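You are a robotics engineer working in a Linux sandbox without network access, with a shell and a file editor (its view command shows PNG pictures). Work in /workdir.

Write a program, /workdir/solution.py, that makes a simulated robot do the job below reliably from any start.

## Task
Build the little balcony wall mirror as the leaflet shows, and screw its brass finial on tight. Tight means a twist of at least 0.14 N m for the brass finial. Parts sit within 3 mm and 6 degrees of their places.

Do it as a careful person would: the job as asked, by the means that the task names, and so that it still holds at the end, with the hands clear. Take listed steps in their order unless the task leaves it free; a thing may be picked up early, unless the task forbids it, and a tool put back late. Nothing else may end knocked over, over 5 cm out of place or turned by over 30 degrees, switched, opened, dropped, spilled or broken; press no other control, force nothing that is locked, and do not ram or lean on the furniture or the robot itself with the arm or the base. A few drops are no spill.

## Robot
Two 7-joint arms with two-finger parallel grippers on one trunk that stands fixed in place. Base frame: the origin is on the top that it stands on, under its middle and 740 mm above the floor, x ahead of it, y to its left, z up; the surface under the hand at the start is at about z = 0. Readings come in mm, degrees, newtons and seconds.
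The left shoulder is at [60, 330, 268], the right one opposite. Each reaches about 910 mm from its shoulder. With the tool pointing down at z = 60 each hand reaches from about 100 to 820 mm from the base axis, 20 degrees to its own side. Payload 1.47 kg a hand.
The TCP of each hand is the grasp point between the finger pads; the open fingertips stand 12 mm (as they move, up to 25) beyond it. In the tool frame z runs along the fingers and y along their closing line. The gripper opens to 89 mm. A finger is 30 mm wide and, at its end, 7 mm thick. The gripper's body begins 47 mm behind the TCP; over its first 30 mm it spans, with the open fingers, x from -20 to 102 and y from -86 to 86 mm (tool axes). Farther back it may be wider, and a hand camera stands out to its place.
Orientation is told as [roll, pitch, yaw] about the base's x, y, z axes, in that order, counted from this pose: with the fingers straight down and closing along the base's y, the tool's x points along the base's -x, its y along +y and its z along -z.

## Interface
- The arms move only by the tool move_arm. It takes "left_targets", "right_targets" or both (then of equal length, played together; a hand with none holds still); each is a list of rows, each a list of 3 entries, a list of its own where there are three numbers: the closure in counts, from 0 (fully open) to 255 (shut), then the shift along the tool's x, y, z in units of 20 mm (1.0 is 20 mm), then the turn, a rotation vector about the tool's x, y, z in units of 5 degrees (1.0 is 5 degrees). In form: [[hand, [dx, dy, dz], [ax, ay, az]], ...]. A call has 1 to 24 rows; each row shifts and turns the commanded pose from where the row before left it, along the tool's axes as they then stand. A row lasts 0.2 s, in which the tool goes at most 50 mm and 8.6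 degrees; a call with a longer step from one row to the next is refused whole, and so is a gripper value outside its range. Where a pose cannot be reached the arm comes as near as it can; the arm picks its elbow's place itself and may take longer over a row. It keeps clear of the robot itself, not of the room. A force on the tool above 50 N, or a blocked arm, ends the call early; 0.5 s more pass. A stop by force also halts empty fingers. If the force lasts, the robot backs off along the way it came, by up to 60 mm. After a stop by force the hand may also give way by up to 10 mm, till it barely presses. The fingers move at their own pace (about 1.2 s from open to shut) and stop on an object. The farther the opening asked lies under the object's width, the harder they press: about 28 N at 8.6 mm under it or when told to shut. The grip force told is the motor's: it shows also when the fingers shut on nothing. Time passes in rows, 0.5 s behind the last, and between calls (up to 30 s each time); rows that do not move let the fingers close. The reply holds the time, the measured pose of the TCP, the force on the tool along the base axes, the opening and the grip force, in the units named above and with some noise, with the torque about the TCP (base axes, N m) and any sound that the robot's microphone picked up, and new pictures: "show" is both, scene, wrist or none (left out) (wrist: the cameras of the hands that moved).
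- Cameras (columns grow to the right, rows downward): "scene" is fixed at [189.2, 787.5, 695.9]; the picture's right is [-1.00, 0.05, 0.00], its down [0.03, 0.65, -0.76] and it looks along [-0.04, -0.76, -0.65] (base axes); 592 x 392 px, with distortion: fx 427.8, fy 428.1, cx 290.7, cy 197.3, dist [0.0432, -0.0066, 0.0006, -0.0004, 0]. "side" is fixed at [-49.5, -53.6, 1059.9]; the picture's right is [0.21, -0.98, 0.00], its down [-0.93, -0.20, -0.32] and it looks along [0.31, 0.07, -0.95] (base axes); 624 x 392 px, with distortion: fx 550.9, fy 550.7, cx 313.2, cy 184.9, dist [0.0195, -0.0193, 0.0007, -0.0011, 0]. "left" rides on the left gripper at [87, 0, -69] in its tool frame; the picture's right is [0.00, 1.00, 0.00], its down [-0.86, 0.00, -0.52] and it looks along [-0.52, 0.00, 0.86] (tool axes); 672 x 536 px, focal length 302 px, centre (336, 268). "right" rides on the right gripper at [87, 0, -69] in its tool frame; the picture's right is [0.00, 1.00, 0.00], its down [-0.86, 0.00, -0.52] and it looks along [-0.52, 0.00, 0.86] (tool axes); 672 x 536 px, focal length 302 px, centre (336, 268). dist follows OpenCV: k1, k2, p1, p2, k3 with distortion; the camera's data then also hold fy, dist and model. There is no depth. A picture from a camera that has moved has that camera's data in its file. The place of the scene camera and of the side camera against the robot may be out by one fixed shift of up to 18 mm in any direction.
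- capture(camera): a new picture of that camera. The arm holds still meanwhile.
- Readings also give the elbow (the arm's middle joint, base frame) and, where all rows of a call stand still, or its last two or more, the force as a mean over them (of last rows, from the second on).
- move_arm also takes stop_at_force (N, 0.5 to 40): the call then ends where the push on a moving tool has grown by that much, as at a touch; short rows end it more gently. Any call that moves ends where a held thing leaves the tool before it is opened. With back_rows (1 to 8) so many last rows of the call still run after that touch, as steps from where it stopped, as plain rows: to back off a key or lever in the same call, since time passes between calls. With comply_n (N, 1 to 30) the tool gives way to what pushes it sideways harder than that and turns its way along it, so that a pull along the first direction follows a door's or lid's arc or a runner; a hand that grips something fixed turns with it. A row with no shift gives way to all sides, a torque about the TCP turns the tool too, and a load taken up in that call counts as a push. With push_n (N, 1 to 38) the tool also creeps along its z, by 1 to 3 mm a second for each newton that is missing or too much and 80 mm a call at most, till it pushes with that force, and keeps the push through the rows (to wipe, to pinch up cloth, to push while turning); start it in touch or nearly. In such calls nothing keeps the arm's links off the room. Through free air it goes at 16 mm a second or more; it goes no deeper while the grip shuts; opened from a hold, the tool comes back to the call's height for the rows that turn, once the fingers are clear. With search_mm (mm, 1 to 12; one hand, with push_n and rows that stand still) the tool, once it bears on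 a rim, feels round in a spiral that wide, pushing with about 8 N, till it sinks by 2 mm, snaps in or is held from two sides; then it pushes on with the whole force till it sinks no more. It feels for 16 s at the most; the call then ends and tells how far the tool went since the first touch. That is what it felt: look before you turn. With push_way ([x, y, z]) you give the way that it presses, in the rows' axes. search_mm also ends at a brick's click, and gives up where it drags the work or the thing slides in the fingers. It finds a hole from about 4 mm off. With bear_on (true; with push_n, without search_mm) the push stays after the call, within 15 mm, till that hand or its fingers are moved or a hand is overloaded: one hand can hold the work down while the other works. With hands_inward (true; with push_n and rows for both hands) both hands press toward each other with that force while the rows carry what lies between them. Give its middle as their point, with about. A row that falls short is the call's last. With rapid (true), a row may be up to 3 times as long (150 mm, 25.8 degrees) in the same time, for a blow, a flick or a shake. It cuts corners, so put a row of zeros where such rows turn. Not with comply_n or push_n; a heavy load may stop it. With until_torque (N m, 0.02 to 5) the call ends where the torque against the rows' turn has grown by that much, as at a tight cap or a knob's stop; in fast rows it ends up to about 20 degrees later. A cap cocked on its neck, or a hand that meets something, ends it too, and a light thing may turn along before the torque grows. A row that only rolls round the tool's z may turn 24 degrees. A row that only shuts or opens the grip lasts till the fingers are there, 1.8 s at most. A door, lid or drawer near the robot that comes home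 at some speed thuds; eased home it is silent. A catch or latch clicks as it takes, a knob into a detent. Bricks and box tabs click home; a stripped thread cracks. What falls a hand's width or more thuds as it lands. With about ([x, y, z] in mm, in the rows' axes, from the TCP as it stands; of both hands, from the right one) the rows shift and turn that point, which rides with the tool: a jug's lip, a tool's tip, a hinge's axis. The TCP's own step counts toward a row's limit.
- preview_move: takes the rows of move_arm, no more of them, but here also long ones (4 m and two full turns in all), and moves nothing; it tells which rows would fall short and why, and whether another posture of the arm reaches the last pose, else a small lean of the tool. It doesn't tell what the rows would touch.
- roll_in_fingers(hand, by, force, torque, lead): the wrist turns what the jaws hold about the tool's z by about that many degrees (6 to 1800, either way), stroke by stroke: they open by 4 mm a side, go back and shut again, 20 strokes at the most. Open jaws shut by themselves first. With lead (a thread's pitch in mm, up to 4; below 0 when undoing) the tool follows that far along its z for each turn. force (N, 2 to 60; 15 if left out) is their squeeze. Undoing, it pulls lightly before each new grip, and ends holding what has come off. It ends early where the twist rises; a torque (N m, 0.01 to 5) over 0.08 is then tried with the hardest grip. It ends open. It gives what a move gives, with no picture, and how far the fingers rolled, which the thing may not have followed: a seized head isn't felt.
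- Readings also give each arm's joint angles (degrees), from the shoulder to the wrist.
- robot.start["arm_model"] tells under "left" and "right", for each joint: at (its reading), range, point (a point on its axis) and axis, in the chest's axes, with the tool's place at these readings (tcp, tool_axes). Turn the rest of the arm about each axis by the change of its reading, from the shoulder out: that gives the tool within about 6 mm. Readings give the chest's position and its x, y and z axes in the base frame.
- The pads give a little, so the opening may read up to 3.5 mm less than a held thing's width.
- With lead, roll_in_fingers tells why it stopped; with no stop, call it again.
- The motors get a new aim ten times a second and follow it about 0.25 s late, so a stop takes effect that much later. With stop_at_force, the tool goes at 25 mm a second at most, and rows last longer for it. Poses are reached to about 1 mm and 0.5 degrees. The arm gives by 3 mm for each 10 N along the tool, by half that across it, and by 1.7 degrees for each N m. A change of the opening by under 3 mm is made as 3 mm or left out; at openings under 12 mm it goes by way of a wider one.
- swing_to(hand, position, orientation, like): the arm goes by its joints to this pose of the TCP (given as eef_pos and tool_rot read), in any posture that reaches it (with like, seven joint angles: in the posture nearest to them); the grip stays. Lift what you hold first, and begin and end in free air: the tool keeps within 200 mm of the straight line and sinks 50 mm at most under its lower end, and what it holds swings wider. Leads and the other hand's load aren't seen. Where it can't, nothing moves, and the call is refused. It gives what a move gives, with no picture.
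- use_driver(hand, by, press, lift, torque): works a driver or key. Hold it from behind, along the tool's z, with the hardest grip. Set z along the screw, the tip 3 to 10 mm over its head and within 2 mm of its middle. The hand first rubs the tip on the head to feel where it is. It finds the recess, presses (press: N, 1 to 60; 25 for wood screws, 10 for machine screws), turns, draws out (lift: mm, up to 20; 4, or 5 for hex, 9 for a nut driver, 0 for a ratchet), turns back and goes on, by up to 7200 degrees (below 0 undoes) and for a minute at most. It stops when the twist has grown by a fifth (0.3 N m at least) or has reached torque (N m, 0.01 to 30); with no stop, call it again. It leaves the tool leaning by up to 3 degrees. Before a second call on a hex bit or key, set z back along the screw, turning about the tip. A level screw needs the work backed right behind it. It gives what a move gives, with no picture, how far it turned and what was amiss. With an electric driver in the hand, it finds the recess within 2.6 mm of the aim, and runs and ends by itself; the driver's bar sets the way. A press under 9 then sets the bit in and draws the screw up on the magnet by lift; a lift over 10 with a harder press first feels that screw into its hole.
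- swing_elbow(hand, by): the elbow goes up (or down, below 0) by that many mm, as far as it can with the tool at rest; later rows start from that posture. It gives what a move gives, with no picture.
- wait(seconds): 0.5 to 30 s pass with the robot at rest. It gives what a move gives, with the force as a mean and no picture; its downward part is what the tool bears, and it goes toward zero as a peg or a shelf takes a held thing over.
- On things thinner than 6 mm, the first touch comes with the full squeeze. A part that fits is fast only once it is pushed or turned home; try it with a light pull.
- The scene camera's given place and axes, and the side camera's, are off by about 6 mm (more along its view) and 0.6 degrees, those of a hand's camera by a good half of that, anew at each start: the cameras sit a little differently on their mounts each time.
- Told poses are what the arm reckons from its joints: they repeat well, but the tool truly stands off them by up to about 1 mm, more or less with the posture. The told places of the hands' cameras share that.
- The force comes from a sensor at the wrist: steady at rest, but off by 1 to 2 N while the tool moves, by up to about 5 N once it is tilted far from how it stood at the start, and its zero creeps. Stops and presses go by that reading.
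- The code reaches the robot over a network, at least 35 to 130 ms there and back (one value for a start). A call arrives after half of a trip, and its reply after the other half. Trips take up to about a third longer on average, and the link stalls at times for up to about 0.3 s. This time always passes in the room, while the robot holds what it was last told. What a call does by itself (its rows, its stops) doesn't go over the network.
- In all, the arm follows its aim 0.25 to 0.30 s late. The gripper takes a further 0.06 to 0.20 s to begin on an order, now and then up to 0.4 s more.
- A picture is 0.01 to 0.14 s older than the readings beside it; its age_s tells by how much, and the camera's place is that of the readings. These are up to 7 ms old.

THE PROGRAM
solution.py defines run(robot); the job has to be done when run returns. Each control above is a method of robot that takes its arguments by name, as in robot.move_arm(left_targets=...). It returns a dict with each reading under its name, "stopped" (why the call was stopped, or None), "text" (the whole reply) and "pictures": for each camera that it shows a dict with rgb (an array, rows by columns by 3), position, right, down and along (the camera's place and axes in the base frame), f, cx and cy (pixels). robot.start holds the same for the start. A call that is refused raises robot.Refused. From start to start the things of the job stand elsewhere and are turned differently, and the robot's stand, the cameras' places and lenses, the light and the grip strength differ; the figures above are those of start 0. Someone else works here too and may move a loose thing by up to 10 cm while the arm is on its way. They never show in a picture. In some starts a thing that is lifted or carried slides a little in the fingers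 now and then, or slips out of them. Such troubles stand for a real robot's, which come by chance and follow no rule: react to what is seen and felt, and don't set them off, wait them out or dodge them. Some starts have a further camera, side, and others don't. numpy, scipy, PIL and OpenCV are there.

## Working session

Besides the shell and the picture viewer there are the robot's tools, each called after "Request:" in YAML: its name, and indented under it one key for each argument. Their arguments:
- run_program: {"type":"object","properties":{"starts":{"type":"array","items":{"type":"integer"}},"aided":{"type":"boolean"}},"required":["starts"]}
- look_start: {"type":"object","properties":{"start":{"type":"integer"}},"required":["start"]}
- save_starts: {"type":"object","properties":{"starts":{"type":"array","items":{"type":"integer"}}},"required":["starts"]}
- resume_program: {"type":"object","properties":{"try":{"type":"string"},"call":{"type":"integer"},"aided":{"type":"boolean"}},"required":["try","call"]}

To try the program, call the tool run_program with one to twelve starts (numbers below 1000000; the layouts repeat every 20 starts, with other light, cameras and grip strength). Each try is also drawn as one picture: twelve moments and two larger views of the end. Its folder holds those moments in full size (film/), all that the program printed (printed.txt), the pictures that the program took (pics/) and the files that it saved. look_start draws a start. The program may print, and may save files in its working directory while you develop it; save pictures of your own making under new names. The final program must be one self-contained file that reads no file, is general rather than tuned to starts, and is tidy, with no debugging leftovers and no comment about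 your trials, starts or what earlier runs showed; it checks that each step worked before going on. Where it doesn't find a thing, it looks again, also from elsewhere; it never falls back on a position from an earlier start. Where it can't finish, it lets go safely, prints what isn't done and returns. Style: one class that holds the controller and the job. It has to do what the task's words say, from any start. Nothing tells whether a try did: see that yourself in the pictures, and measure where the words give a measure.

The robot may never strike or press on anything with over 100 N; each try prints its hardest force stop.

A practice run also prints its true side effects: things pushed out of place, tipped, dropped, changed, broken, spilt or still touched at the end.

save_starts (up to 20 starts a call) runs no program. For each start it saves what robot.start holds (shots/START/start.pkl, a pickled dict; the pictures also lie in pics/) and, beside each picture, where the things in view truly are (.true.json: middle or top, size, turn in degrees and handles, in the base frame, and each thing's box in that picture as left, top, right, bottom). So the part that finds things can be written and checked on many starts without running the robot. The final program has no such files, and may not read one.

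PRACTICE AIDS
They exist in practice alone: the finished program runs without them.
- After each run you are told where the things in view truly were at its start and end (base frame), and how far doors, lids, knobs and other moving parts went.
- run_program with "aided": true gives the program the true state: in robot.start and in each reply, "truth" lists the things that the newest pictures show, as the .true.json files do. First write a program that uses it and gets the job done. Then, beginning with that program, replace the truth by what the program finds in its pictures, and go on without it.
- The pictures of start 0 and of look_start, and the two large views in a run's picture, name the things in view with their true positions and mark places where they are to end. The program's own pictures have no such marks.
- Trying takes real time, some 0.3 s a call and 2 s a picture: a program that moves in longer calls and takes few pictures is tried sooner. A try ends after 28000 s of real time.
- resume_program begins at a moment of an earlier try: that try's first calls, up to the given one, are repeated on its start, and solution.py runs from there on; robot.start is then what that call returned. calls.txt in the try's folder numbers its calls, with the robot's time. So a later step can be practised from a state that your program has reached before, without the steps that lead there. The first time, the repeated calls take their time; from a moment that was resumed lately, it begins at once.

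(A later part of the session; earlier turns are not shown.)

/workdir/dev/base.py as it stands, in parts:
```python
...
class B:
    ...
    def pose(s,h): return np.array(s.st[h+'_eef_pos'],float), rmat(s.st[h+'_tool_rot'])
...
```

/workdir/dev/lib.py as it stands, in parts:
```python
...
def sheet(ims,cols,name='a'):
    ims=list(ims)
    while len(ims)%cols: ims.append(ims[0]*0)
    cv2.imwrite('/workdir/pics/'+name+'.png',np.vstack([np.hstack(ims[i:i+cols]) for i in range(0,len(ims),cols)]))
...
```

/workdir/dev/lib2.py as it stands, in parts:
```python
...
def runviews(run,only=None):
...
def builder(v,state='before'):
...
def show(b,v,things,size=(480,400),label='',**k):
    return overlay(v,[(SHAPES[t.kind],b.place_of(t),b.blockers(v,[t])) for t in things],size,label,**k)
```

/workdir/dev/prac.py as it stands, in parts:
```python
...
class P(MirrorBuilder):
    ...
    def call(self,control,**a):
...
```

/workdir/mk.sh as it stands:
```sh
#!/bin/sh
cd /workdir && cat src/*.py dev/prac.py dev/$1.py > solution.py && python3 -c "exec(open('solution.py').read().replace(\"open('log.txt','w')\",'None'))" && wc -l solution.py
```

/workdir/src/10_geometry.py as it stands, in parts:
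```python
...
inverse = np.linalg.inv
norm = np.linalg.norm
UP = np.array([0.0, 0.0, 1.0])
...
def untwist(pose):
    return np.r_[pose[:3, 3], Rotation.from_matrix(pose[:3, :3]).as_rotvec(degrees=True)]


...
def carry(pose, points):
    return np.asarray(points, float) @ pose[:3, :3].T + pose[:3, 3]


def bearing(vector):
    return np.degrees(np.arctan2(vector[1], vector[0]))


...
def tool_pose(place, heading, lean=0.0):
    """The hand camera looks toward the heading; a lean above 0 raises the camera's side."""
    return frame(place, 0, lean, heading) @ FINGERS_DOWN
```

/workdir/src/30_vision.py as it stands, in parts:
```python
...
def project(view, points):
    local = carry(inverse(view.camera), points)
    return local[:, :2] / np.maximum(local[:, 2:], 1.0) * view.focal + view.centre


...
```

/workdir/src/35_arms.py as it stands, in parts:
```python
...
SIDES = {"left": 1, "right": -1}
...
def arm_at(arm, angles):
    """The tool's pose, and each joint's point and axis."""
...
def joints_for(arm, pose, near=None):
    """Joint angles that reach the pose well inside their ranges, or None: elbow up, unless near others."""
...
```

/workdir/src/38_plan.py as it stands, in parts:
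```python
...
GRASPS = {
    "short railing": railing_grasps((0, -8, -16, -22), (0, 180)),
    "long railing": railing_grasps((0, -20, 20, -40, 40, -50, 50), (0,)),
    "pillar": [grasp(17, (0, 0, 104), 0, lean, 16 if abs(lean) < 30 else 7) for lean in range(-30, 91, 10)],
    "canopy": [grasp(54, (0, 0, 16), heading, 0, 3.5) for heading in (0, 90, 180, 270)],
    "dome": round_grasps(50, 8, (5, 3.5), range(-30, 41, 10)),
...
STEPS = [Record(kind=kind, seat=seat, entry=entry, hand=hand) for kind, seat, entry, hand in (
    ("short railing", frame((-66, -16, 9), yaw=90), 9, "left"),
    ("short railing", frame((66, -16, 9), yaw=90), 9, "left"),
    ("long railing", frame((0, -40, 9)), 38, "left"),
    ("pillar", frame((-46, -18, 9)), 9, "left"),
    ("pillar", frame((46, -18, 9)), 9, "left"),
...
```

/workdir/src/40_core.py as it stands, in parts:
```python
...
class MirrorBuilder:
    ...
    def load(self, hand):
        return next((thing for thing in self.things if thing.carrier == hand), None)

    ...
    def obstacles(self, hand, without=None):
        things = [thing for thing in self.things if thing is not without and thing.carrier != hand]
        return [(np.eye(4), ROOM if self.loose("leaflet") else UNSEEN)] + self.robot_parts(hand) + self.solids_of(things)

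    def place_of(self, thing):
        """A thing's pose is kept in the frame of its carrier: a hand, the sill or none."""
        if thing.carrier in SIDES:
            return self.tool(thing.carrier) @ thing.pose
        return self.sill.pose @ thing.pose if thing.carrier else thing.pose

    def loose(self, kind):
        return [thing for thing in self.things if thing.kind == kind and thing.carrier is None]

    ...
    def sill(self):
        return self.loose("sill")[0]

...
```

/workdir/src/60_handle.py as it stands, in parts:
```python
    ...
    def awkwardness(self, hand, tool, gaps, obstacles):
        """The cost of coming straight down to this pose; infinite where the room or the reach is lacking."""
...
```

```bash
cd /workdir && cut -c1-330 runs/011_start0/log.txt | tail -n +14; cut -c1-330 runs/011_start5/log.txt | tail -n +14
```

```text
#17 review right 2.5s: leal:0.99 cant:0.93(e5,0) sils:0.89 canc:0.99(e3,1) lonr:0.93(e7,-0) shor:0.96(e7,0) pilp:0.90(e7,0) pilp:0.77(e10,0) domd:0.93 finf:0.94
#19 review right 1.3s: leal:0.91 cant:0.98 sils:0.85 canc:0.99(e3,1) lonr:0.93(e7,-0) shor:0.96(e7,0) pilp:0.90(e7,0) pilp:0.77(e10,0) domd:0.94(e3,0) finf:0.94(e3,0)
#21 review right 3.3s: leal:1.00 cant:0.94(e4,0) sils:0.90 canc:0.99(e3,1) lonr:0.96(e6,-0) shor:0.96(e7,-0) pilp:0.90(e7,0) pilp:0.77(e10,0) domd:0.94 finf:0.94
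calibrated right [2.51, 3.5, 3.18, -0.07, 0.43, 0.13] sill [293.3  -0.2   0.2] y111.8 t0.1
#24 review left 0.0s: leal:1.00 cant:0.94 sils:0.90 canc:0.99(e3,1) lonr:0.96(e6,-0) shor:0.96(e7,-0) pilp:0.90(e7,0) pilp:0.77(e10,0) domd:0.94 finf:0.94
#26 review left 0.0s: leal:1.00 cant:0.94(e4,0) sils:0.91 canc:0.99(e3,1) lonr:0.96(e6,-0) shor:0.96(e7,-0) pilp:0.90(e7,0) pilp:0.77(e10,0) domd:0.94 finf:0.94
#28 review left 0.0s: leal:1.00 cant:0.94(e4,0) sils:0.92 canc:0.99(e3,1) lonr:0.96(e6,-0) shor:0.96(e7,-0) pilp:0.90(e7,0) pilp:0.77(e10,0) domd:0.94 finf:0.94
#30 review left 0.0s: leal:1.00 cant:0.94(e4,0) sils:0.88 canc:0.99(e3,1) lonr:0.96(e6,-0) shor:0.96(e7,-0) pilp:0.90(e7,0) pilp:0.77(e10,0) domd:0.94 finf:0.94
#32 review left 0.0s: leal:1.00 cant:0.94(e4,0) sils:0.78(e3,0) canc:0.99(e3,1) lonr:0.96(e6,-0) shor:0.96(e7,-0) pilp:0.90(e7,0) pilp:0.77(e10,0) domd:0.94 finf:0.94
#34 review left 0.0s: leal:1.00 cant:0.94(e4,0) sils:0.88 canc:0.99(e3,1) lonr:0.96(e6,-0) shor:0.96(e7,-0) pilp:0.90(e7,0) pilp:0.77(e10,0) domd:0.94 finf:0.94
#24 review left 3.2s: leal:1.00 rait:0.85(e3,-0) cant:0.94 sils:0.90 canc:0.99 lonr:0.96 shor:0.96(e7,-0) shor:0.82(e3,0) pilp:0.90 pilp:0.83(e3,0) domd:0.94 finf:0.94
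#26 review left 0.2s: leal:1.00 rait:0.85 cant:0.99(e3,0) sils:0.90 canc:0.99 lonr:0.96 shor:0.96(e7,-0) shor:0.82(e3,0) pilp:0.90 pilp:0.83(e3,0) domd:0.94 finf:0.94
#28 review left 0.3s: leal:1.00 rait:0.84 cant:1.00(e3,0) sils:0.92 canc:0.99(e3,0) lonr:0.96(e3,-0) shor:0.96(e3,0) shor:0.82(e3,-0) pilp:0.90 pilp:0.86(e3,0) domd:0.94 finf:0.94
#30 review left 0.2s: leal:1.00 rait:0.84(e3,-1) cant:1.00(e5,0) sils:0.88 canc:0.99(e3,0) lonr:0.96(e3,-0) shor:0.96 shor:0.82(e3,-0) pilp:0.90 pilp:0.86(e3,0) domd:0.94 finf:0.94
#32 review left 0.2s: leal:1.00 rait:0.83 cant:1.00(e5,0) sils:0.77 canc:0.99 lonr:0.96(e3,-0) shor:0.96 shor:0.82(e3,-0) pilp:0.90 pilp:0.86(e3,0) domd:0.94 finf:0.94
#34 review left 0.2s: leal:1.00 rait:1.00(e4,-0) cant:1.00(e3,0) sils:0.88 canc:0.99(e3,0) lonr:0.96 shor:0.96(e3,-0) shor:0.82(e3,-0) pilp:0.90(e3,0) pilp:0.86(e3,0) domd:0.94 finf:0.94
calibrated left [-1.06, -0.54, 0.2, 0.22, 0.16, 0.03] sill [293.1   1.    0.4] y111.6 t0.0
leaflet [ 497.7 -220.     0. ] y-95.3 t58.0 1.0 0.0
sill [293.1   1.    0.4] y111.6 t0.0 0.88 0.0
canopy [ 363.7 -259.8    6.6] y-90.5 t0.4 0.99 2.15
dome [ 247.1 -237.     3.6] y-15.0 t0.1 0.94 0.0
finial [ 115.1 -173.2    9. ] y-151.6 t90.1 0.94 0.0
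pillar [210.5 297.8   6.5] y-3.0 t0.1 0.9 0.0
pillar [211.7 377.6   6.7] y-12.0 t0.1 0.86 0.0
railing tray [269.5 335.7  -1.5] y88.8 t0.1 1.0 0.0
canopy tray [ 318.2 -260.7   -1.6] y89.3 t0.3 1.0 0.0
long railing [324.7 334.2   5.4] y88.8 t0.0 0.96 0.0
short railing [263.9 287.8   5.3] y-91.2 t0.2 0.96 0.05
short railing [265.6 384.3   4.8] y-91.3 t0.1 0.82 0.01
==== STEP short railing
plan left short railing [263.9 287.8   5.3] y-91.2 t0.2 1.9s 35 previews None
Traceback (most recent call last):
  File "solution.py", line 1272, in run
    log('==== STEP',s.kind); b.add(s)
                             ~~~~~^^^
  File "solution.py", line 1201, in add
    self.pick(hand, step.kind, lambda thing: self.plan_grasp(
    ~~~~~~~~~^^^^^^^^^^^^^^^^^^^^^^^^^^^^^^^^^^^^^^^^^^^^^^^^
  File "solution.py", line 1120, in pick
    raise RuntimeError(f"the {hand} hand finds no way to take the {kind}")
RuntimeError: the left hand finds no way to take the short railing

#16 review right 0.6s: leal:1.00 rait:1.00(e3,-0) cant:0.99 sils:0.86 canc:0.86 lonr:0.72 shor:0.86 shor:0.92 pilp:0.68(e7,0) pilp:0.62 domd:0.98(e3,0) finf:0.75
#18 review right 0.6s: leal:0.99 rait:0.97(e3,-0) cant:0.99 sils:0.84 canc:0.86 lonr:0.74 shor:0.86 shor:0.92 pilp:0.68(e7,0) pilp:0.62 domd:0.98(e3,0) finf:0.75
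#20 review right 0.6s: leal:0.99 rait:1.00(e3,-0) cant:1.00 sils:0.87 canc:0.86(e3,0) lonr:0.74 shor:0.93 shor:0.92 pilp:0.79 pilp:0.62 domd:0.98(e3,0) finf:0.75
calibrated right [-2.03, 2.17, -7.59, -0.43, -0.1, -0.13] sill [267.   94.1   0.4] y-174.9 t0.1
#23 review left 0.0s: leal:0.99 rait:1.00(e3,-0) cant:1.00 sils:0.81(e6,0) canc:0.86(e3,0) lonr:0.74 shor:0.93 shor:0.92 pilp:0.79 pilp:0.62 domd:0.98(e3,0) finf:0.75
#25 review left 0.0s: leal:0.99 rait:1.00(e3,-0) cant:1.00(e4,0) sils:0.83(e4,-0) canc:0.86(e3,0) lonr:0.74 shor:0.93 shor:0.92 pilp:0.79 pilp:0.62 domd:0.98(e3,0) finf:0.75
#27 review left 0.0s: leal:0.99 rait:1.00(e3,-0) cant:1.00 sils:0.82(e4,0) canc:0.86(e3,0) lonr:0.74 shor:0.93 shor:0.92 pilp:0.79 pilp:0.62 domd:0.98(e3,0) finf:0.75
#29 review left 0.0s: leal:0.99 rait:1.00(e3,-0) cant:1.00 sils:0.89(e3,-0) canc:0.86(e3,0) lonr:0.74 shor:0.93 shor:0.92 pilp:0.79 pilp:0.62 domd:0.98(e3,0) finf:0.75
#31 review left 0.0s: leal:0.99 rait:1.00(e3,-0) cant:1.00(e4,0) sils:0.80(e3,-0) canc:0.86(e3,0) lonr:0.74 shor:0.93 shor:0.92 pilp:0.79 pilp:0.62 domd:0.98(e3,0) finf:0.75
#33 review left 0.0s: leal:0.99 rait:1.00(e3,-0) cant:1.00(e4,0) sils:0.88(e4,0) canc:0.86(e3,0) lonr:0.74 shor:0.93 shor:0.92 pilp:0.79 pilp:0.62 domd:0.98(e3,0) finf:0.75
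#23 review left 0.3s: leal:0.99 rait:0.89(e3,-0) cant:0.99 sils:0.82 canc:0.86(e3,0) lonr:0.77 shor:0.93 shor:0.92 pilp:0.79 pilp:0.73 domd:0.98(e5,0) finf:0.75(e3,0)
#25 review left 0.2s: leal:0.99 rait:0.92(e3,-0) cant:0.99 sils:0.83 canc:0.86 lonr:0.77 shor:0.93 shor:0.92 pilp:0.79 pilp:0.73 domd:0.98(e4,0) finf:0.75(e3,0)
#27 review left 0.3s: leal:0.99 rait:0.83(e3,-0) cant:1.00 sils:0.83 canc:0.86 lonr:0.77 shor:0.93 shor:0.92 pilp:0.79 pilp:0.73 domd:0.98(e4,0) finf:0.75
#29 review left 0.2s: leal:0.99 rait:1.00 cant:1.00 sils:0.89 canc:0.86 lonr:0.81 shor:0.93 shor:0.92 pilp:0.79 pilp:0.73 domd:0.98(e4,0) finf:0.75
#31 review left 0.2s: leal:0.99 rait:0.89 cant:1.00 sils:0.80 canc:0.86 lonr:0.81 shor:0.93 shor:0.92 pilp:0.86 pilp:0.75 domd:0.98(e4,0) finf:0.75
#33 review left 0.3s: leal:0.99 rait:0.99(e3,-0) cant:0.99(e4,-0) sils:0.88 canc:0.86 lonr:0.81 shor:0.94 shor:0.92 pilp:0.86 pilp:0.75 domd:0.98 finf:0.75
calibrated left [0.07, 0.24, 1.81, 0.57, -0.32, 0.02] sill [268.4  94.2   0.5] y-175.0 t0.0
leaflet [ 499.  -217.4    1.4] y-96.3 t58.0 0.99 0.0
sill [268.4  94.2   0.5] y-175.0 t0.0 0.88 0.0
dome [ 117.3 -195.8   -0.7] y-5.0 t0.1 0.98 0.0
finial [ 248.  -307.     4.6] y-9.0 t0.0 0.75 0.0
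canopy [ 355.1 -249.3    7.2] y-90.0 t0.1 0.86 0.82
railing tray [279.3 318.8  -1.3] y94.7 t0.0 0.99 0.0
canopy tray [ 310.  -246.7   -1.3] y89.9 t0.2 0.99 0.0
long railing [334.5 322.8   5.5] y94.5 t0.6 0.81 0.0
short railing [270.6 366.4   5.2] y-85.7 t0.1 0.94 0.07
short railing [278.2 270.9   5.3] y-85.6 t0.1 0.92 0.18
pillar [218.4 355.1   6.4] y-0.0 t0.0 0.86 0.0
pillar [224.8 275.4   6.6] y-4.0 t0.2 0.75 0.0
==== STEP short railing
plan left short railing [270.6 366.4   5.2] y-85.7 t0.1 2.7s 47 previews cost 7.9 tool [269.  387.7  50. ] hd -86 lean -20 local [-21.4   0.   44.7]
#83 review left 0.2s: leal:0.99 rait:0.89 cant:0.99 sils:0.89 canc:0.86 lonr:0.73(e4,-1) shor:0.97 shor:0.97 pilp:0.79 pilp:0.75(e3,0) domd:0.98 finf:0.75
#85 review left 0.2s: leal:0.99 rait:1.00(e3,-0) cant:0.99 sils:0.97 canc:0.86 lonr:0.71(e4,-0) shor:0.95 shor:1.00 pilp:0.78(e3,0) pilp:0.75(e3,0) domd:0.98 finf:0.75
   #87 t89 move_arm {'stop_at_force': 6} -> [269.7 386.   50.6] F [-0.1  0.1 -0.3] gap 21.6 | None | left joints allow a turn about the tool's z of: [280.0, -140.0]
#91 hold short railing m0.90 s0.42 [0.07, 0.98, -0.29, -0.05, 0.2, 0.06] gap 5.9
#96 hold short railing m0.86 s0.34 [0.51, -0.19, 0.19, 0.31, 0.11, 0.2] gap 5.9
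#96 sill True 0.96 [-0.32, -0.93, -0.23, -0.03, 0.02, 0.5] z0.15
#96 review left 0.0s: leal:0.99 rait:1.00(e3,1) cant:0.99(e4,-0) sils:0.96 canc:0.86 lonr:0.71(e4,1) shor:0.99 pilp:0.78(e3,0) pilp:0.75(e3,0) domd:0.98 finf:0.75
#98 hold short railing m0.84 s0.33 [0.26, -0.19, -0.97, -0.04, -0.11, -0.01] gap 5.9
#98 sill True 0.98 [0.26, 0.01, 0.49, -0.02, 0.04, 0.06] z0.64
#98 review left 0.0s: leal:0.99 rait:1.00(e3,1) cant:0.99(e4,-0) sils:0.98 canc:0.86 lonr:0.71(e4,1) shor:0.99 pilp:0.78(e3,0) pilp:0.75(e3,0) domd:0.98 finf:0.75
   #100 t102 move_arm {'stop_at_force': 3} -> [331.  135.2  63.2] F [-0.4  0.2  0.3] gap 5.9 | stopped in row 5 (left hand): the force on the tool changed by as much as was asked; the commanded pose now lies on the row's line, as far along as the tool got | left joints allow a turn about the tool's z of: [340.0, -90.0] stopped i
PRESS short railing short 9.4 off [0.12, -0.19]
Traceback (most recent call last):
  File "solution.py", line 1272, in run
    log('==== STEP',s.kind); b.add(s)
                             ~~~~~^^^
  File "solution.py", line 1204, in add
    self.insert(hand, step)
    ~~~~~~~~~~~^^^^^^^^^^^^
  File "solution.py", line 1196, in insert
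    raise RuntimeError(f"the {step.kind} does not go into its seat")
RuntimeError: the short railing does not go into its seat
```

```bash
cd /workdir && cat > dev/sv.py <<'E'
# show views: run n1,n2,.. kinds [full]
exec(open('/workdir/dev/lib2.py').read())
ims=[]
args=sys.argv[1:]; full='full' in args; args=[a for a in args if a!='full']
size=(740,600)
if args[0][0]=='x': size=tuple(map(int,args[0][1:].split(','))); args=args[1:]
for run,ns,kinds in zip(args[::3],args[1::3],args[2::3]):
    ns=[int(x) for x in ns.split(',')]; V=runviews(run,ns)
    for n in ns:
        v=V[n]; b=builder(v,'after')
        th=[t for t in b.things if t.kind in kinds.split(',') or (t.carrier in SIDES and 'held' in kinds)]
        ims.append(show(b,v,th,size,'%s #%d'%(v.run,n),full=full))
sheet(ims,min(len(ims),1500//size[0]))
E
python3 dev/sv.py 011_start5 85,91,96,98 'sill,held' full
cat > dev/t15.py <<'E'
exec(open('/workdir/dev/lib2.py').read())
v=runviews('011_start0',[34])[34]; b=builder(v,'after'); b.reaches=lambda *a:True
st=STEPS[0]; th=b.loose('short railing')[0]
for g in sorted(GRASPS['short railing'],key=lambda g:g.cost):
    tool=b.sill.pose@st.seat@g.tool; s=b.awkwardness('left',tool,(6,16),b.obstacles('left',th))
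    if s<99:
        t2=th.pose@g.tool
        print(g.tool[:3,3],bearing(tool[:3,1])-90,np.degrees(np.arcsin(tool[2,0])),s,b.awkwardness('left',t2,(6,22),b.obstacles('left',th)),joints_for(b.arms['left'],t2))
print(b.arms['left'].limits)
E
python3 dev/t15.py
```

```text
[-16.     0.    45.68] -158.4157534984254 -0.013925206396247074 5.088797378019369 inf None
[-16.     0.    45.68] 21.584246501574597 0.013925206396247078 5.088797378019369 inf None
[-2.72  0.   45.44] -158.4157534984254 -10.013924387765718 10.885731483381823 inf None
[-2.72  0.   45.44] 21.584246501574597 10.013924387765718 10.885731483381928 inf None
[-22.     0.    45.68] -158.4157534984254 -0.013925206396247074 2.235955957628438 inf None
[-10.72   0.    45.44] -158.4157534984254 -10.013924387765718 3.457250568060227 inf None
[-10.72   0.    45.44] 21.584246501574597 10.013924387765718 3.457250568060227 inf None
[-18.72   0.    45.44] -158.4157534984254 -10.013924387765718 1.2219955468657677 inf None
[-18.72   0.    45.44] 21.584246501574597 10.013924387765718 1.2219955468657677 inf None
[-5.36  0.   44.74] -158.4157534984254 -20.013923516520236 2.0158458088414206 inf None
[-5.36  0.   44.74] 21.584246501574597 20.013923516520236 2.0158458088414206 inf None
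[-24.72   0.    45.44] -158.4157534984254 -10.013924387765718 1.2 inf None
[-24.72   0.    45.44] 21.584246501574597 10.013924387765718 1.2 inf None
[-13.36   0.    44.74] -158.4157534984254 -20.013923516520236 1.2 inf None
[-13.36   0.    44.74] 21.584246501574597 20.013923516520236 1.2 inf None
[-21.36   0.    44.74] -158.4157534984254 -20.013923516520236 1.2 inf None
[-21.36   0.    44.74] 21.584246501574597 20.013923516520236 1.2 inf None
[-7.84  0.   43.58] -158.4157534984254 -30.013922525679885 1.2 inf None
[-7.84  0.   43.58] 21.584246501574597 30.013922525679885 1.2 inf None
[-27.36   0.    44.74] -158.4157534984254 -20.013923516520236 1.2 inf None
[-27.36   0.    44.74] 21.584246501574597 20.013923516520236 1.2 inf None
[-15.84   0.    43.58] -158.4157534984254 -30.013922525679885 1.2 inf None
[-15.84   0.    43.58] 21.584246501574597 30.013922525679885 1.2 inf None
[-23.84   0.    43.58] -158.4157534984254 -30.013922525679885 1.2 inf None
[-23.84   0.    43.58] 21.584246501574597 30.013922525679885 1.2 inf None
[-10.08   0.    42.01] -158.4157534984254 -40.01392131009391 1.2 inf [-12.77 -13.95 -11.33 170.85  44.41  51.2   28.16]
[-10.08   0.    42.01] 21.584246501574597 40.01392131009391 1.2 inf [ -12.8   -13.92  -11.32  170.84   44.41   51.19 -151.87]
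[-29.84   0.    43.58] -158.4157534984254 -30.013922525679885 1.2 inf None
[-29.84   0.    43.58] 21.584246501574597 30.013922525679885 1.2 inf None
[-18.08   0.    42.01] -158.4157534984254 -40.01392131009391 1.2 inf [-15.64 -13.1  -10.35 170.02  43.33  52.05  27.25]
[-18.08   0.    42.01] 21.584246501574597 40.01392131009391 1.2 inf [ -15.67  -13.08  -10.33  170.01   43.33   52.05 -152.78]
[-26.08   0.    42.01] -158.4157534984254 -40.01392131009391 1.2 inf [-18.4  -12.23  -9.4  169.15  42.27  52.85  26.37]
[-26.08   0.    42.01] 21.584246501574597 40.01392131009391 1.2 inf [ -18.43  -12.21   -9.39  169.14   42.28   52.85 -153.65]
[-32.08   0.    42.01] -158.4157534984254 -40.01392131009391 1.2 inf [-20.4  -11.57  -8.73 168.48  41.5   53.41  25.75]
[-32.08   0.    42.01] 21.584246501574597 40.01392131009391 1.2 inf [ -20.43  -11.55   -8.71  168.47   41.5    53.41 -154.28]
[[-175.  175.]
 [-116.  118.]
 [-175.  175.]
 [  -3.  181.]
 [-175.  175.]
 [ -95.  178.]
 [-175.  175.]]
```

View /workdir/pics/a.png

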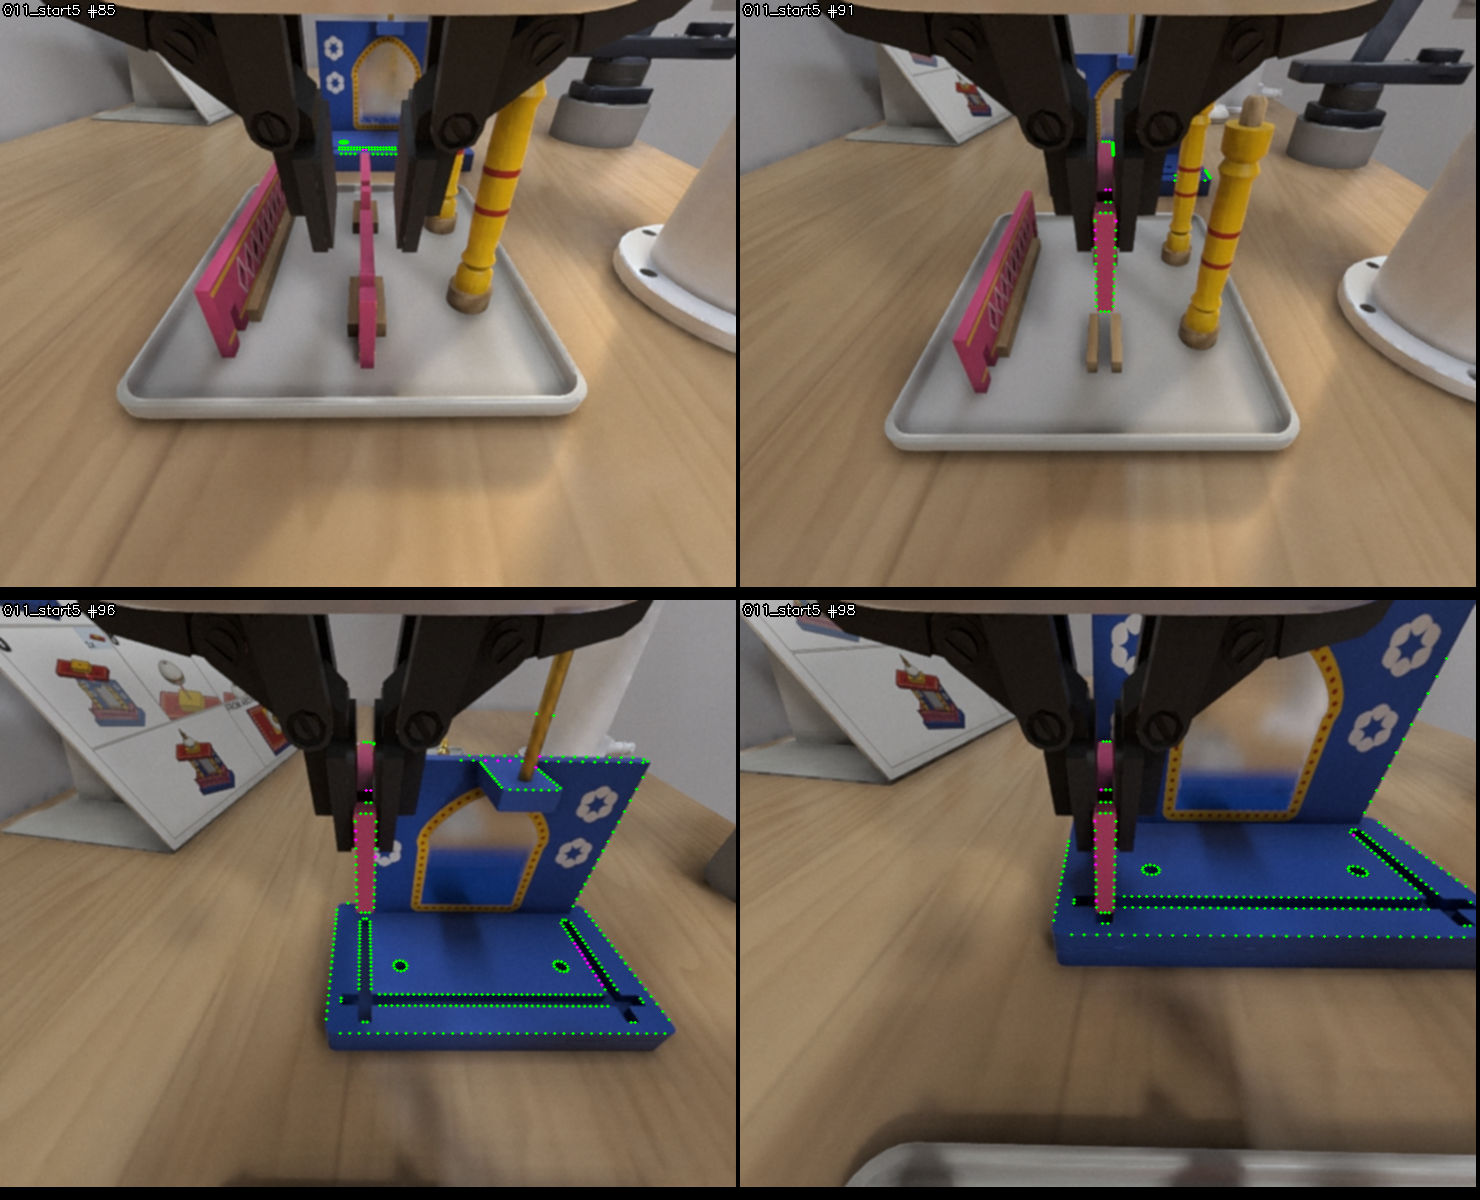

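```bash
cd /workdir && cat > dev/t16.py <<'E'
exec(open('/workdir/dev/lib2.py').read())
v=runviews('011_start0',[34])[34]; b=builder(v,'after'); arm=b.arms['left']
for j4 in (150,160,170,175,181):
    T,P,A=arm_at(arm,np.array([0,-17,0,j4,0,75,0.])); print(j4,norm(P[5]-P[1]),norm(P[3]-P[1]),norm(P[5]-P[3]),norm(T[:3,3]-P[5]),P[1])
E
python3 dev/t16.py; tail -8 runs/011_start5/calls.txt
cat > dev/run_x.py <<'E'
def run(robot):
    b=P(robot); b.closures['left']=255
    print(b.tool('left')[:3,3])
    way=(b.tool('left')[:3,:3].T@-UP).tolist()
    r=b.call('move_arm',left_targets=[[255,[0,0,0],[0,0,0]]]*10,push_n=8,search_mm=2,push_way=way,show='wrist')
    print(r['text'][-700:]); print(r['time'],b.tool('left')[:3,3],r['left_force'])
E
./mk.sh run_x
```

```text
150 292.9752684384775 297.69728525959204 351.18317115342523 258.2052550781283 [ 59.77 330.02 268.1 ]
160 242.46740254188677 297.69728525959204 351.18317115342523 258.2052550781282 [ 59.77 330.02 268.1 ]
170 190.7882346492453 297.69728525959204 351.18317115342523 258.20525507812823 [ 59.77 330.02 268.1 ]
175 164.82988612704068 297.69728525959204 351.1831711534253 258.2052550781282 [ 59.77 330.02 268.1 ]
181 133.98939647902324 297.69728525959204 351.18317115342523 258.20525507812823 [ 59.77 330.02 268.1 ]
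93 94.7 s move_arm
94 96.8 s swing_to
95 98.0 s move_arm
96 98.1 s capture
97 99.9 s move_arm
98 100.0 s capture
99 100.9 s move_arm
100 102.5 s move_arm
1271 solution.py
```

Request:
resume_program:
  try: "011_start5"
  call: 100
  aided: true

```text
start 5: the program ran to its end; ended at 120 s after 1 calls; force stops 0; side effects: jh side1 is still touched; picture: runs/012_start5/film.png
truly, at the start (base frame, mm): mirror wall sill middle [267.0, 106.0, 88.0], turned -175.0 degrees; short railing middle [270.0, 367.0, 24.0], turned -85.0 degrees; short railing middle [278.0, 271.0, 24.0], turned -85.0 degrees; long railing middle [334.0, 324.0, 24.0], turned -85.0 degrees; turned pillar middle [218.0, 355.0, 66.0], turned -85.0 degrees; turned pillar middle [224.0, 275.0, 66.0], turned -85.0 degrees; red canopy middle [349.0, -250.0, 16.0], turned -90.0 degrees; white dome middle [117.0, -194.0, 14.0], turned -102.0 degrees; brass finial middle [248.0, -305.0, 21.0], turned -90.0 degrees; railing tray middle [279.0, 320.0, 8.0], turned -85.0 degrees; balcony mirror leaflet middle [592.0, -225.0, 133.0], turned -96.0 degrees; canopy tray middle [310.0, -250.0, 7.0], turned -90.0 degrees
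truly, at the end (base frame, mm): mirror wall sill middle [268.0, 105.0, 88.0], turned -175.0 degrees; short railing middle [333.0, 117.0, 33.0], turned -84.0 degrees; short railing middle [278.0, 272.0, 24.0], turned -86.0 degrees; long railing middle [334.0, 324.0, 24.0], turned -86.0 degrees; turned pillar middle [219.0, 355.0, 66.0], turned -86.0 degrees; turned pillar middle [225.0, 275.0, 66.0], turned -86.0 degrees; red canopy middle [349.0, -250.0, 16.0], turned -90.0 degrees; white dome middle [117.0, -194.0, 14.0], turned -102.0 degrees; brass finial middle [248.0, -305.0, 21.0], turned -90.0 degrees; railing tray middle [280.0, 320.0, 8.0], turned -86.0 degrees; canopy tray middle [310.0, -250.0, 7.0], turned -90.0 degrees; balcony mirror leaflet middle [592.0, -225.0, 133.0], turned -96.0 degrees
[331.2 135.1  63.3]

left_finger_gap: 5.9
left_gripper_force: 27.9
left_joint angles: [53.5, -9.8, -20.9, 163.6, 47.5, 17.7, 83.8]
left_elbow: [73.8, 342.0, 565.1]
right_eef_pos: [299.8, -480.0, 439.8]
right_tool_rot: [-0.1, 0.1, -179.8]
right_force: [-0.3, 0.3, 0.3]
right_mean force: [-0.33, 0.31, 0.36]
right_torque: [-0.04, -0.04, 0.01]
right_finger_gap: 88.8
right_gripper_force: 0.0
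right_joint angles: [-29.9, -32.6, -1.4, 111.2, -0.6, 101.4, -31.3]
right_elbow: [-39.2, -274.0, 543.1]
left joints allow a turn about the tool's z of: [340.0, -90.0]
the left tool went since the first touch: [-0.3, 0.9, -4.8]
chest position: [0.2, 0.0, 268.3]
chest axes: [[1.0, 0.0, 0.0001], [0.0, 1.0, 0.0], [-0.0001, 0.0, 1.0]]
119.7 [331.  136.6  57. ] [2.2, 2.2, 8.6]
```

```bash
cd /workdir && ls runs/012_start5/pics; python3 - <<'E'
import cv2,glob,numpy as np
a=cv2.imread(sorted(glob.glob('runs/012_start5/pics/*left.png'))[-1])[::-1,::-1]
F=sorted(glob.glob('runs/011_start5/pics/*left.png'))
b=cv2.imread(F[-1])[::-1,::-1]; c=cv2.imread(F[-2])[::-1,::-1]
g=lambda im,y0:cv2.resize((255*(im[y0:y0+200,296:376]/255.)**0.6).astype(np.uint8),None,fx=6,fy=6,interpolation=cv2.INTER_CUBIC)
cv2.imwrite('pics/a.png',np.hstack([g(c,200),g(b,120),g(a,120)]))
E
```

```text
116_left.json
116_left.png
```

View /workdir/pics/a.png

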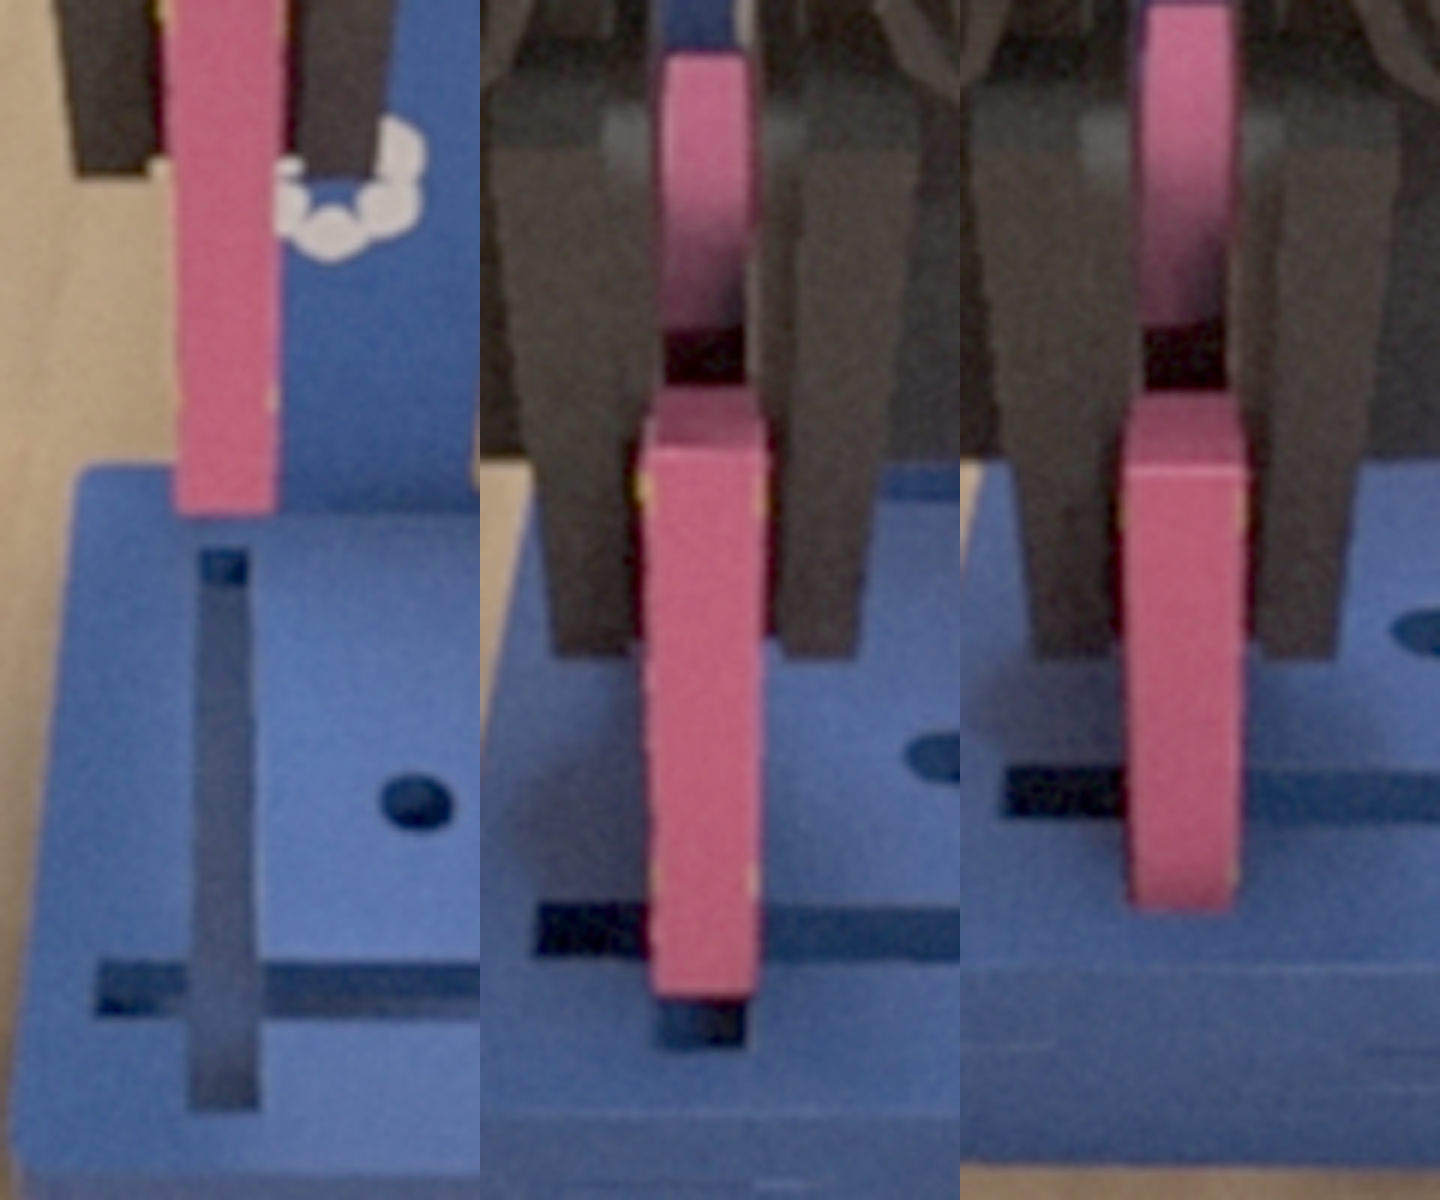

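```bash
cd /workdir && cat > dev/t17.py <<'E'
exec(open('/workdir/dev/lib2.py').read())
V=runviews('011_start5',[83,85,91,96,98])
def edges_along(v,p0,p1,thr=4):
    # gradient peaks along a 3D segment; returns parameter in mm
    n=int(norm(p1-p0)*20); P=np.linspace(p0,p1,n); uv=project(v,P).astype(np.float32)
    L=sum(cv2.remap(v.image,uv[None,:,0]+d,uv[None,:,1],cv2.INTER_CUBIC)[0] for d in(-1,0,1))/3
    ds=norm(np.gradient(uv,axis=0),axis=1); L=cv2.GaussianBlur(L[None],(0,0),0.3/np.median(ds))[0]
    g=norm(np.gradient(L,axis=0),axis=1)/ds
    return [(round(i/(n-1)*norm(p1-p0),2),round(float(g[i]),1)) for i in range(5,n-5) if g[i]>thr and g[i]==g[max(0,i-15):i+15].max()]
for n in (96,98):
    v=V[n]; b=builder(v,'after'); S=b.sill.pose
    for x in (-66,66,-30):
        print(n,'slot',x,[(round(a-62,2),g) for a,g in edges_along(v,carry(S,(x,-62,18)),carry(S,(x,30,18)))])
for n in (83,85,91,96,98):
    v=V[n]; b=builder(v,'after'); R=b.place_of(b.load('left')) if n>90 else min(b.loose('short railing'),key=lambda t:norm(t.pose[:2,3]-(270,366))).pose
    print(n,'top',[(round(a-40,2),g) for a,g in edges_along(v,carry(R,(-40,0,38)),carry(R,(42,0,38)),2)])
    print(n,'end',[(round(a-4,2),g) for a,g in edges_along(v,carry(R,(-36,0,-4)),carry(R,(-36,0,42)),2)], 'hold',untwist(inverse(v.tool)@R) if n>90 else R[:3,3])
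E
python3 dev/t17.py
```

```text
96 slot -66 [(np.float64(-57.8), 10.3), (np.float64(-52.34), 26.9), (np.float64(-48.18), 4.2), (np.float64(-45.93), 5.1), (np.float64(13.83), 13.4), (np.float64(16.74), 4.8), (np.float64(20.14), 31.2), (np.float64(26.4), 43.1)]
96 slot 66 [(np.float64(-58.15), 19.6), (np.float64(-52.09), 42.3), (np.float64(-46.24), 20.9), (np.float64(-40.64), 17.6), (np.float64(20.14), 24.9), (np.float64(26.5), 13.8)]
96 slot -30 [(np.float64(-58.05), 21.0), (np.float64(-43.24), 26.7), (np.float64(-40.74), 13.8), (np.float64(-36.79), 44.3), (np.float64(-10.27), 4.4), (np.float64(16.24), 4.7), (np.float64(20.24), 4.4), (np.float64(22.65), 4.4), (np.float64(25.9), 18.3), (np.float64(27.9), 35.6)]
98 slot -66 [(np.float64(-58.3), 9.3), (np.float64(-56.99), 6.9), (np.float64(-52.04), 27.8), (np.float64(-46.43), 51.4)]
98 slot 66 [(np.float64(-55.69), 40.4), (np.float64(-52.19), 32.3), (np.float64(-46.33), 15.5), (np.float64(-44.23), 12.1), (np.float64(19.64), 24.8), (np.float64(25.95), 10.8), (np.float64(27.1), 13.1)]
98 slot -30 [(np.float64(-58.0), 12.0), (np.float64(-43.04), 32.8), (np.float64(-36.79), 33.8), (np.float64(12.54), 4.2), (np.float64(20.9), 4.7), (np.float64(26.15), 19.9), (np.float64(29.55), 24.8)]
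83 top [(np.float64(-38.5), 2.3), (np.float64(-36.05), 23.7), (np.float64(-33.0), 2.5), (np.float64(-28.34), 47.6), (np.float64(-25.04), 4.0), (np.float64(-20.49), 28.6), (np.float64(-1.38), 2.4), (np.float64(2.03), 2.2), (np.float64(13.03), 3.0), (np.float64(26.29), 3.5), (np.float64(29.19), 2.1), (np.float64(36.0), 43.2), (np.float64(39.0), 2.8)]
83 end [(np.float64(0.3), 47.7), (np.float64(2.96), 10.3), (np.float64(6.96), 8.1), (np.float64(9.66), 5.2), (np.float64(18.22), 3.2), (np.float64(33.59), 2.4), (np.float64(37.95), 24.4)] hold [271.06 364.97   4.78]
85 top [(np.float64(-37.1), 7.6), (np.float64(-36.0), 7.1), (np.float64(-31.14), 2.2), (np.float64(-28.49), 19.2), (np.float64(-25.03), 3.8), (np.float64(-21.08), 13.8), (np.float64(-18.32), 2.2), (np.float64(-15.27), 3.6), (np.float64(-11.37), 2.2), (np.float64(-9.06), 3.0), (np.float64(-1.25), 2.4), (np.float64(8.31), 2.9), (np.float64(10.86), 4.1), (np.float64(13.47), 2.6), (np.float64(19.52), 3.8), (np.float64(36.29), 30.5), (np.float64(40.3), 3.9)]
85 end [(np.float64(-3.6), 2.1), (np.float64(0.05), 50.5), (np.float64(3.56), 6.7), (np.float64(5.91), 6.6), (np.float64(8.01), 2.9), (np.float64(13.42), 3.9), (np.float64(20.53), 2.8), (np.float64(28.84), 2.1), (np.float64(30.54), 2.9), (np.float64(37.09), 8.3), (np.float64(38.0), 7.9)] hold [271.17 365.17   5.68]
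91 top [(np.float64(-37.55), 12.8), (np.float64(-35.9), 41.1), (np.float64(-32.4), 2.8), (np.float64(-28.64), 37.5), (np.float64(-23.89), 2.8), (np.float64(-20.39), 23.5), (np.float64(-12.98), 2.0), (np.float64(-10.33), 2.1), (np.float64(-5.28), 8.5), (np.float64(-0.98), 6.8), (np.float64(0.27), 6.7), (np.float64(1.43), 7.4), (np.float64(2.63), 7.8), (np.float64(10.23), 3.3), (np.float64(21.34), 2.1), (np.float64(23.14), 2.2), (np.float64(36.15), 34.3), (np.float64(41.4), 5.3)]
91 end [(np.float64(-2.6), 8.4), (np.float64(0.0), 35.6), (np.float64(5.01), 2.0), (np.float64(7.31), 2.4), (np.float64(8.61), 3.2), (np.float64(11.02), 2.4), (np.float64(12.72), 2.2), (np.float64(27.63), 3.4), (np.float64(38.05), 43.9), (np.float64(39.7), 2.9), (np.float64(41.3), 38.1)] hold [  -4.15    0.94   49.05    0.27 -159.85    0.54]
96 top [(np.float64(-36.2), 21.0), (np.float64(-32.45), 6.9), (np.float64(-28.09), 32.7), (np.float64(-22.79), 2.2), (np.float64(-19.64), 17.5), (np.float64(-14.83), 4.4), (np.float64(-11.23), 6.0), (np.float64(-8.18), 5.1), (np.float64(-3.78), 8.7), (np.float64(-1.58), 9.9), (np.float64(-0.33), 9.7), (np.float64(0.82), 10.5), (np.float64(5.68), 5.7), (np.float64(6.98), 6.7), (np.float64(16.08), 3.9), (np.float64(17.74), 3.1), (np.float64(19.19), 3.0), (np.float64(20.54), 2.6), (np.float64(28.99), 3.5), (np.float64(35.25), 17.4), (np.float64(36.75), 16.2), (np.float64(38.55), 10.5)]
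96 end [(np.float64(-3.1), 31.0), (np.float64(0.06), 42.4), (np.float64(3.72), 2.2), (np.float64(5.17), 2.3), (np.float64(6.57), 2.3), (np.float64(11.83), 2.4), (np.float64(16.49), 2.2), (np.float64(17.4), 2.6), (np.float64(20.95), 2.9), (np.float64(22.21), 2.1), (np.float64(29.47), 2.4), (np.float64(37.89), 22.2), (np.float64(39.59), 7.1), (np.float64(41.5), 33.3)] hold [  -3.59    0.56   49.26    0.62 -159.74    0.16]
98 top [(np.float64(-35.95), 31.7), (np.float64(-32.59), 4.2), (np.float64(-28.64), 29.2), (np.float64(-20.08), 10.9), (np.float64(-14.37), 4.0), (np.float64(-12.47), 3.4), (np.float64(-6.61), 8.8), (np.float64(-3.16), 9.5), (np.float64(0.3), 10.1), (np.float64(5.0), 6.0), (np.float64(8.86), 2.4), (np.float64(19.47), 3.6), (np.float64(21.47), 2.2), (np.float64(25.08), 3.0), (np.float64(36.04), 58.4)]
98 end [(np.float64(-3.7), 2.2), (np.float64(0.06), 55.1), (np.float64(2.61), 2.6), (np.float64(4.02), 3.2), (np.float64(13.74), 3.0), (np.float64(26.82), 2.1), (np.float64(29.57), 2.7), (np.float64(35.24), 2.7), (np.float64(38.04), 33.5), (np.float64(39.59), 4.4), (np.float64(41.25), 29.4)] hold [  -3.39    0.39   48.28    0.6  -159.85    0.21]
```

```bash
cd /workdir && cat > dev/t16.py <<'E'
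exec(open('/workdir/dev/lib2.py').read())
v=runviews('011_start0',[34])[34]; b=builder(v,'after'); arm=b.arms['left']
T,P,A=arm_at(arm,np.array([0,-17,0,120,0,75,0.])); print(P,A,T)
lim=arm.limits.copy()
for m in (0,5):
  arm.limits=lim+(-m,m)
  for x in (200,230,264,300):
    print(m,x,[joints_for(arm,tool_pose((x,305,z),-91,l)) for z,l in((50,0),(115,0),(50,-20))])
E
python3 dev/t16.py
```

```text
[[ 59.77 330.02 268.1 ]
 [ 59.77 330.02 268.1 ]
 [-25.86 330.01 548.36]
 [ 24.28 330.07 563.68]
 [375.46 330.23 562.13]
 [375.46 330.23 562.13]
 [454.82 330.24 467.9 ]] [[ 0.    0.   -1.  ]
 [-0.    1.    0.  ]
 [ 0.29  0.   -0.96]
 [-0.    1.   -0.  ]
 [-0.97 -0.    0.22]
 [-0.    1.   -0.  ]
 [-0.03  0.    1.  ]] [[  1.     0.     0.03 460.11]
 [  0.    -1.    -0.   330.24]
 [  0.03   0.    -1.   318.19]
 [  0.     0.     0.     1.  ]]
0 200 [None, None, None]
0 230 [None, None, None]
0 264 [None, None, None]
0 300 [None, array([  5.99, -38.91,   0.  , 170.11,  -0.  ,  48.8 ,  94.97]), array([  8.14, -21.02, -16.15, 172.23,  26.03,  33.62,  59.65])]
5 200 [None, None, None]
5 230 [None, None, None]
5 264 [None, array([  7.03, -51.45,   0.  , 175.93,  -0.  ,  55.53,  96.02]), None]
5 300 [array([  5.99, -23.69,   0.01, 174.39,  -0.01,  29.31,  94.97]), array([  5.99, -38.91,   0.  , 170.11,  -0.  ,  48.8 ,  94.97]), array([  8.14, -21.02, -16.15, 172.23,  26.02,  33.62,  59.66])]
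```

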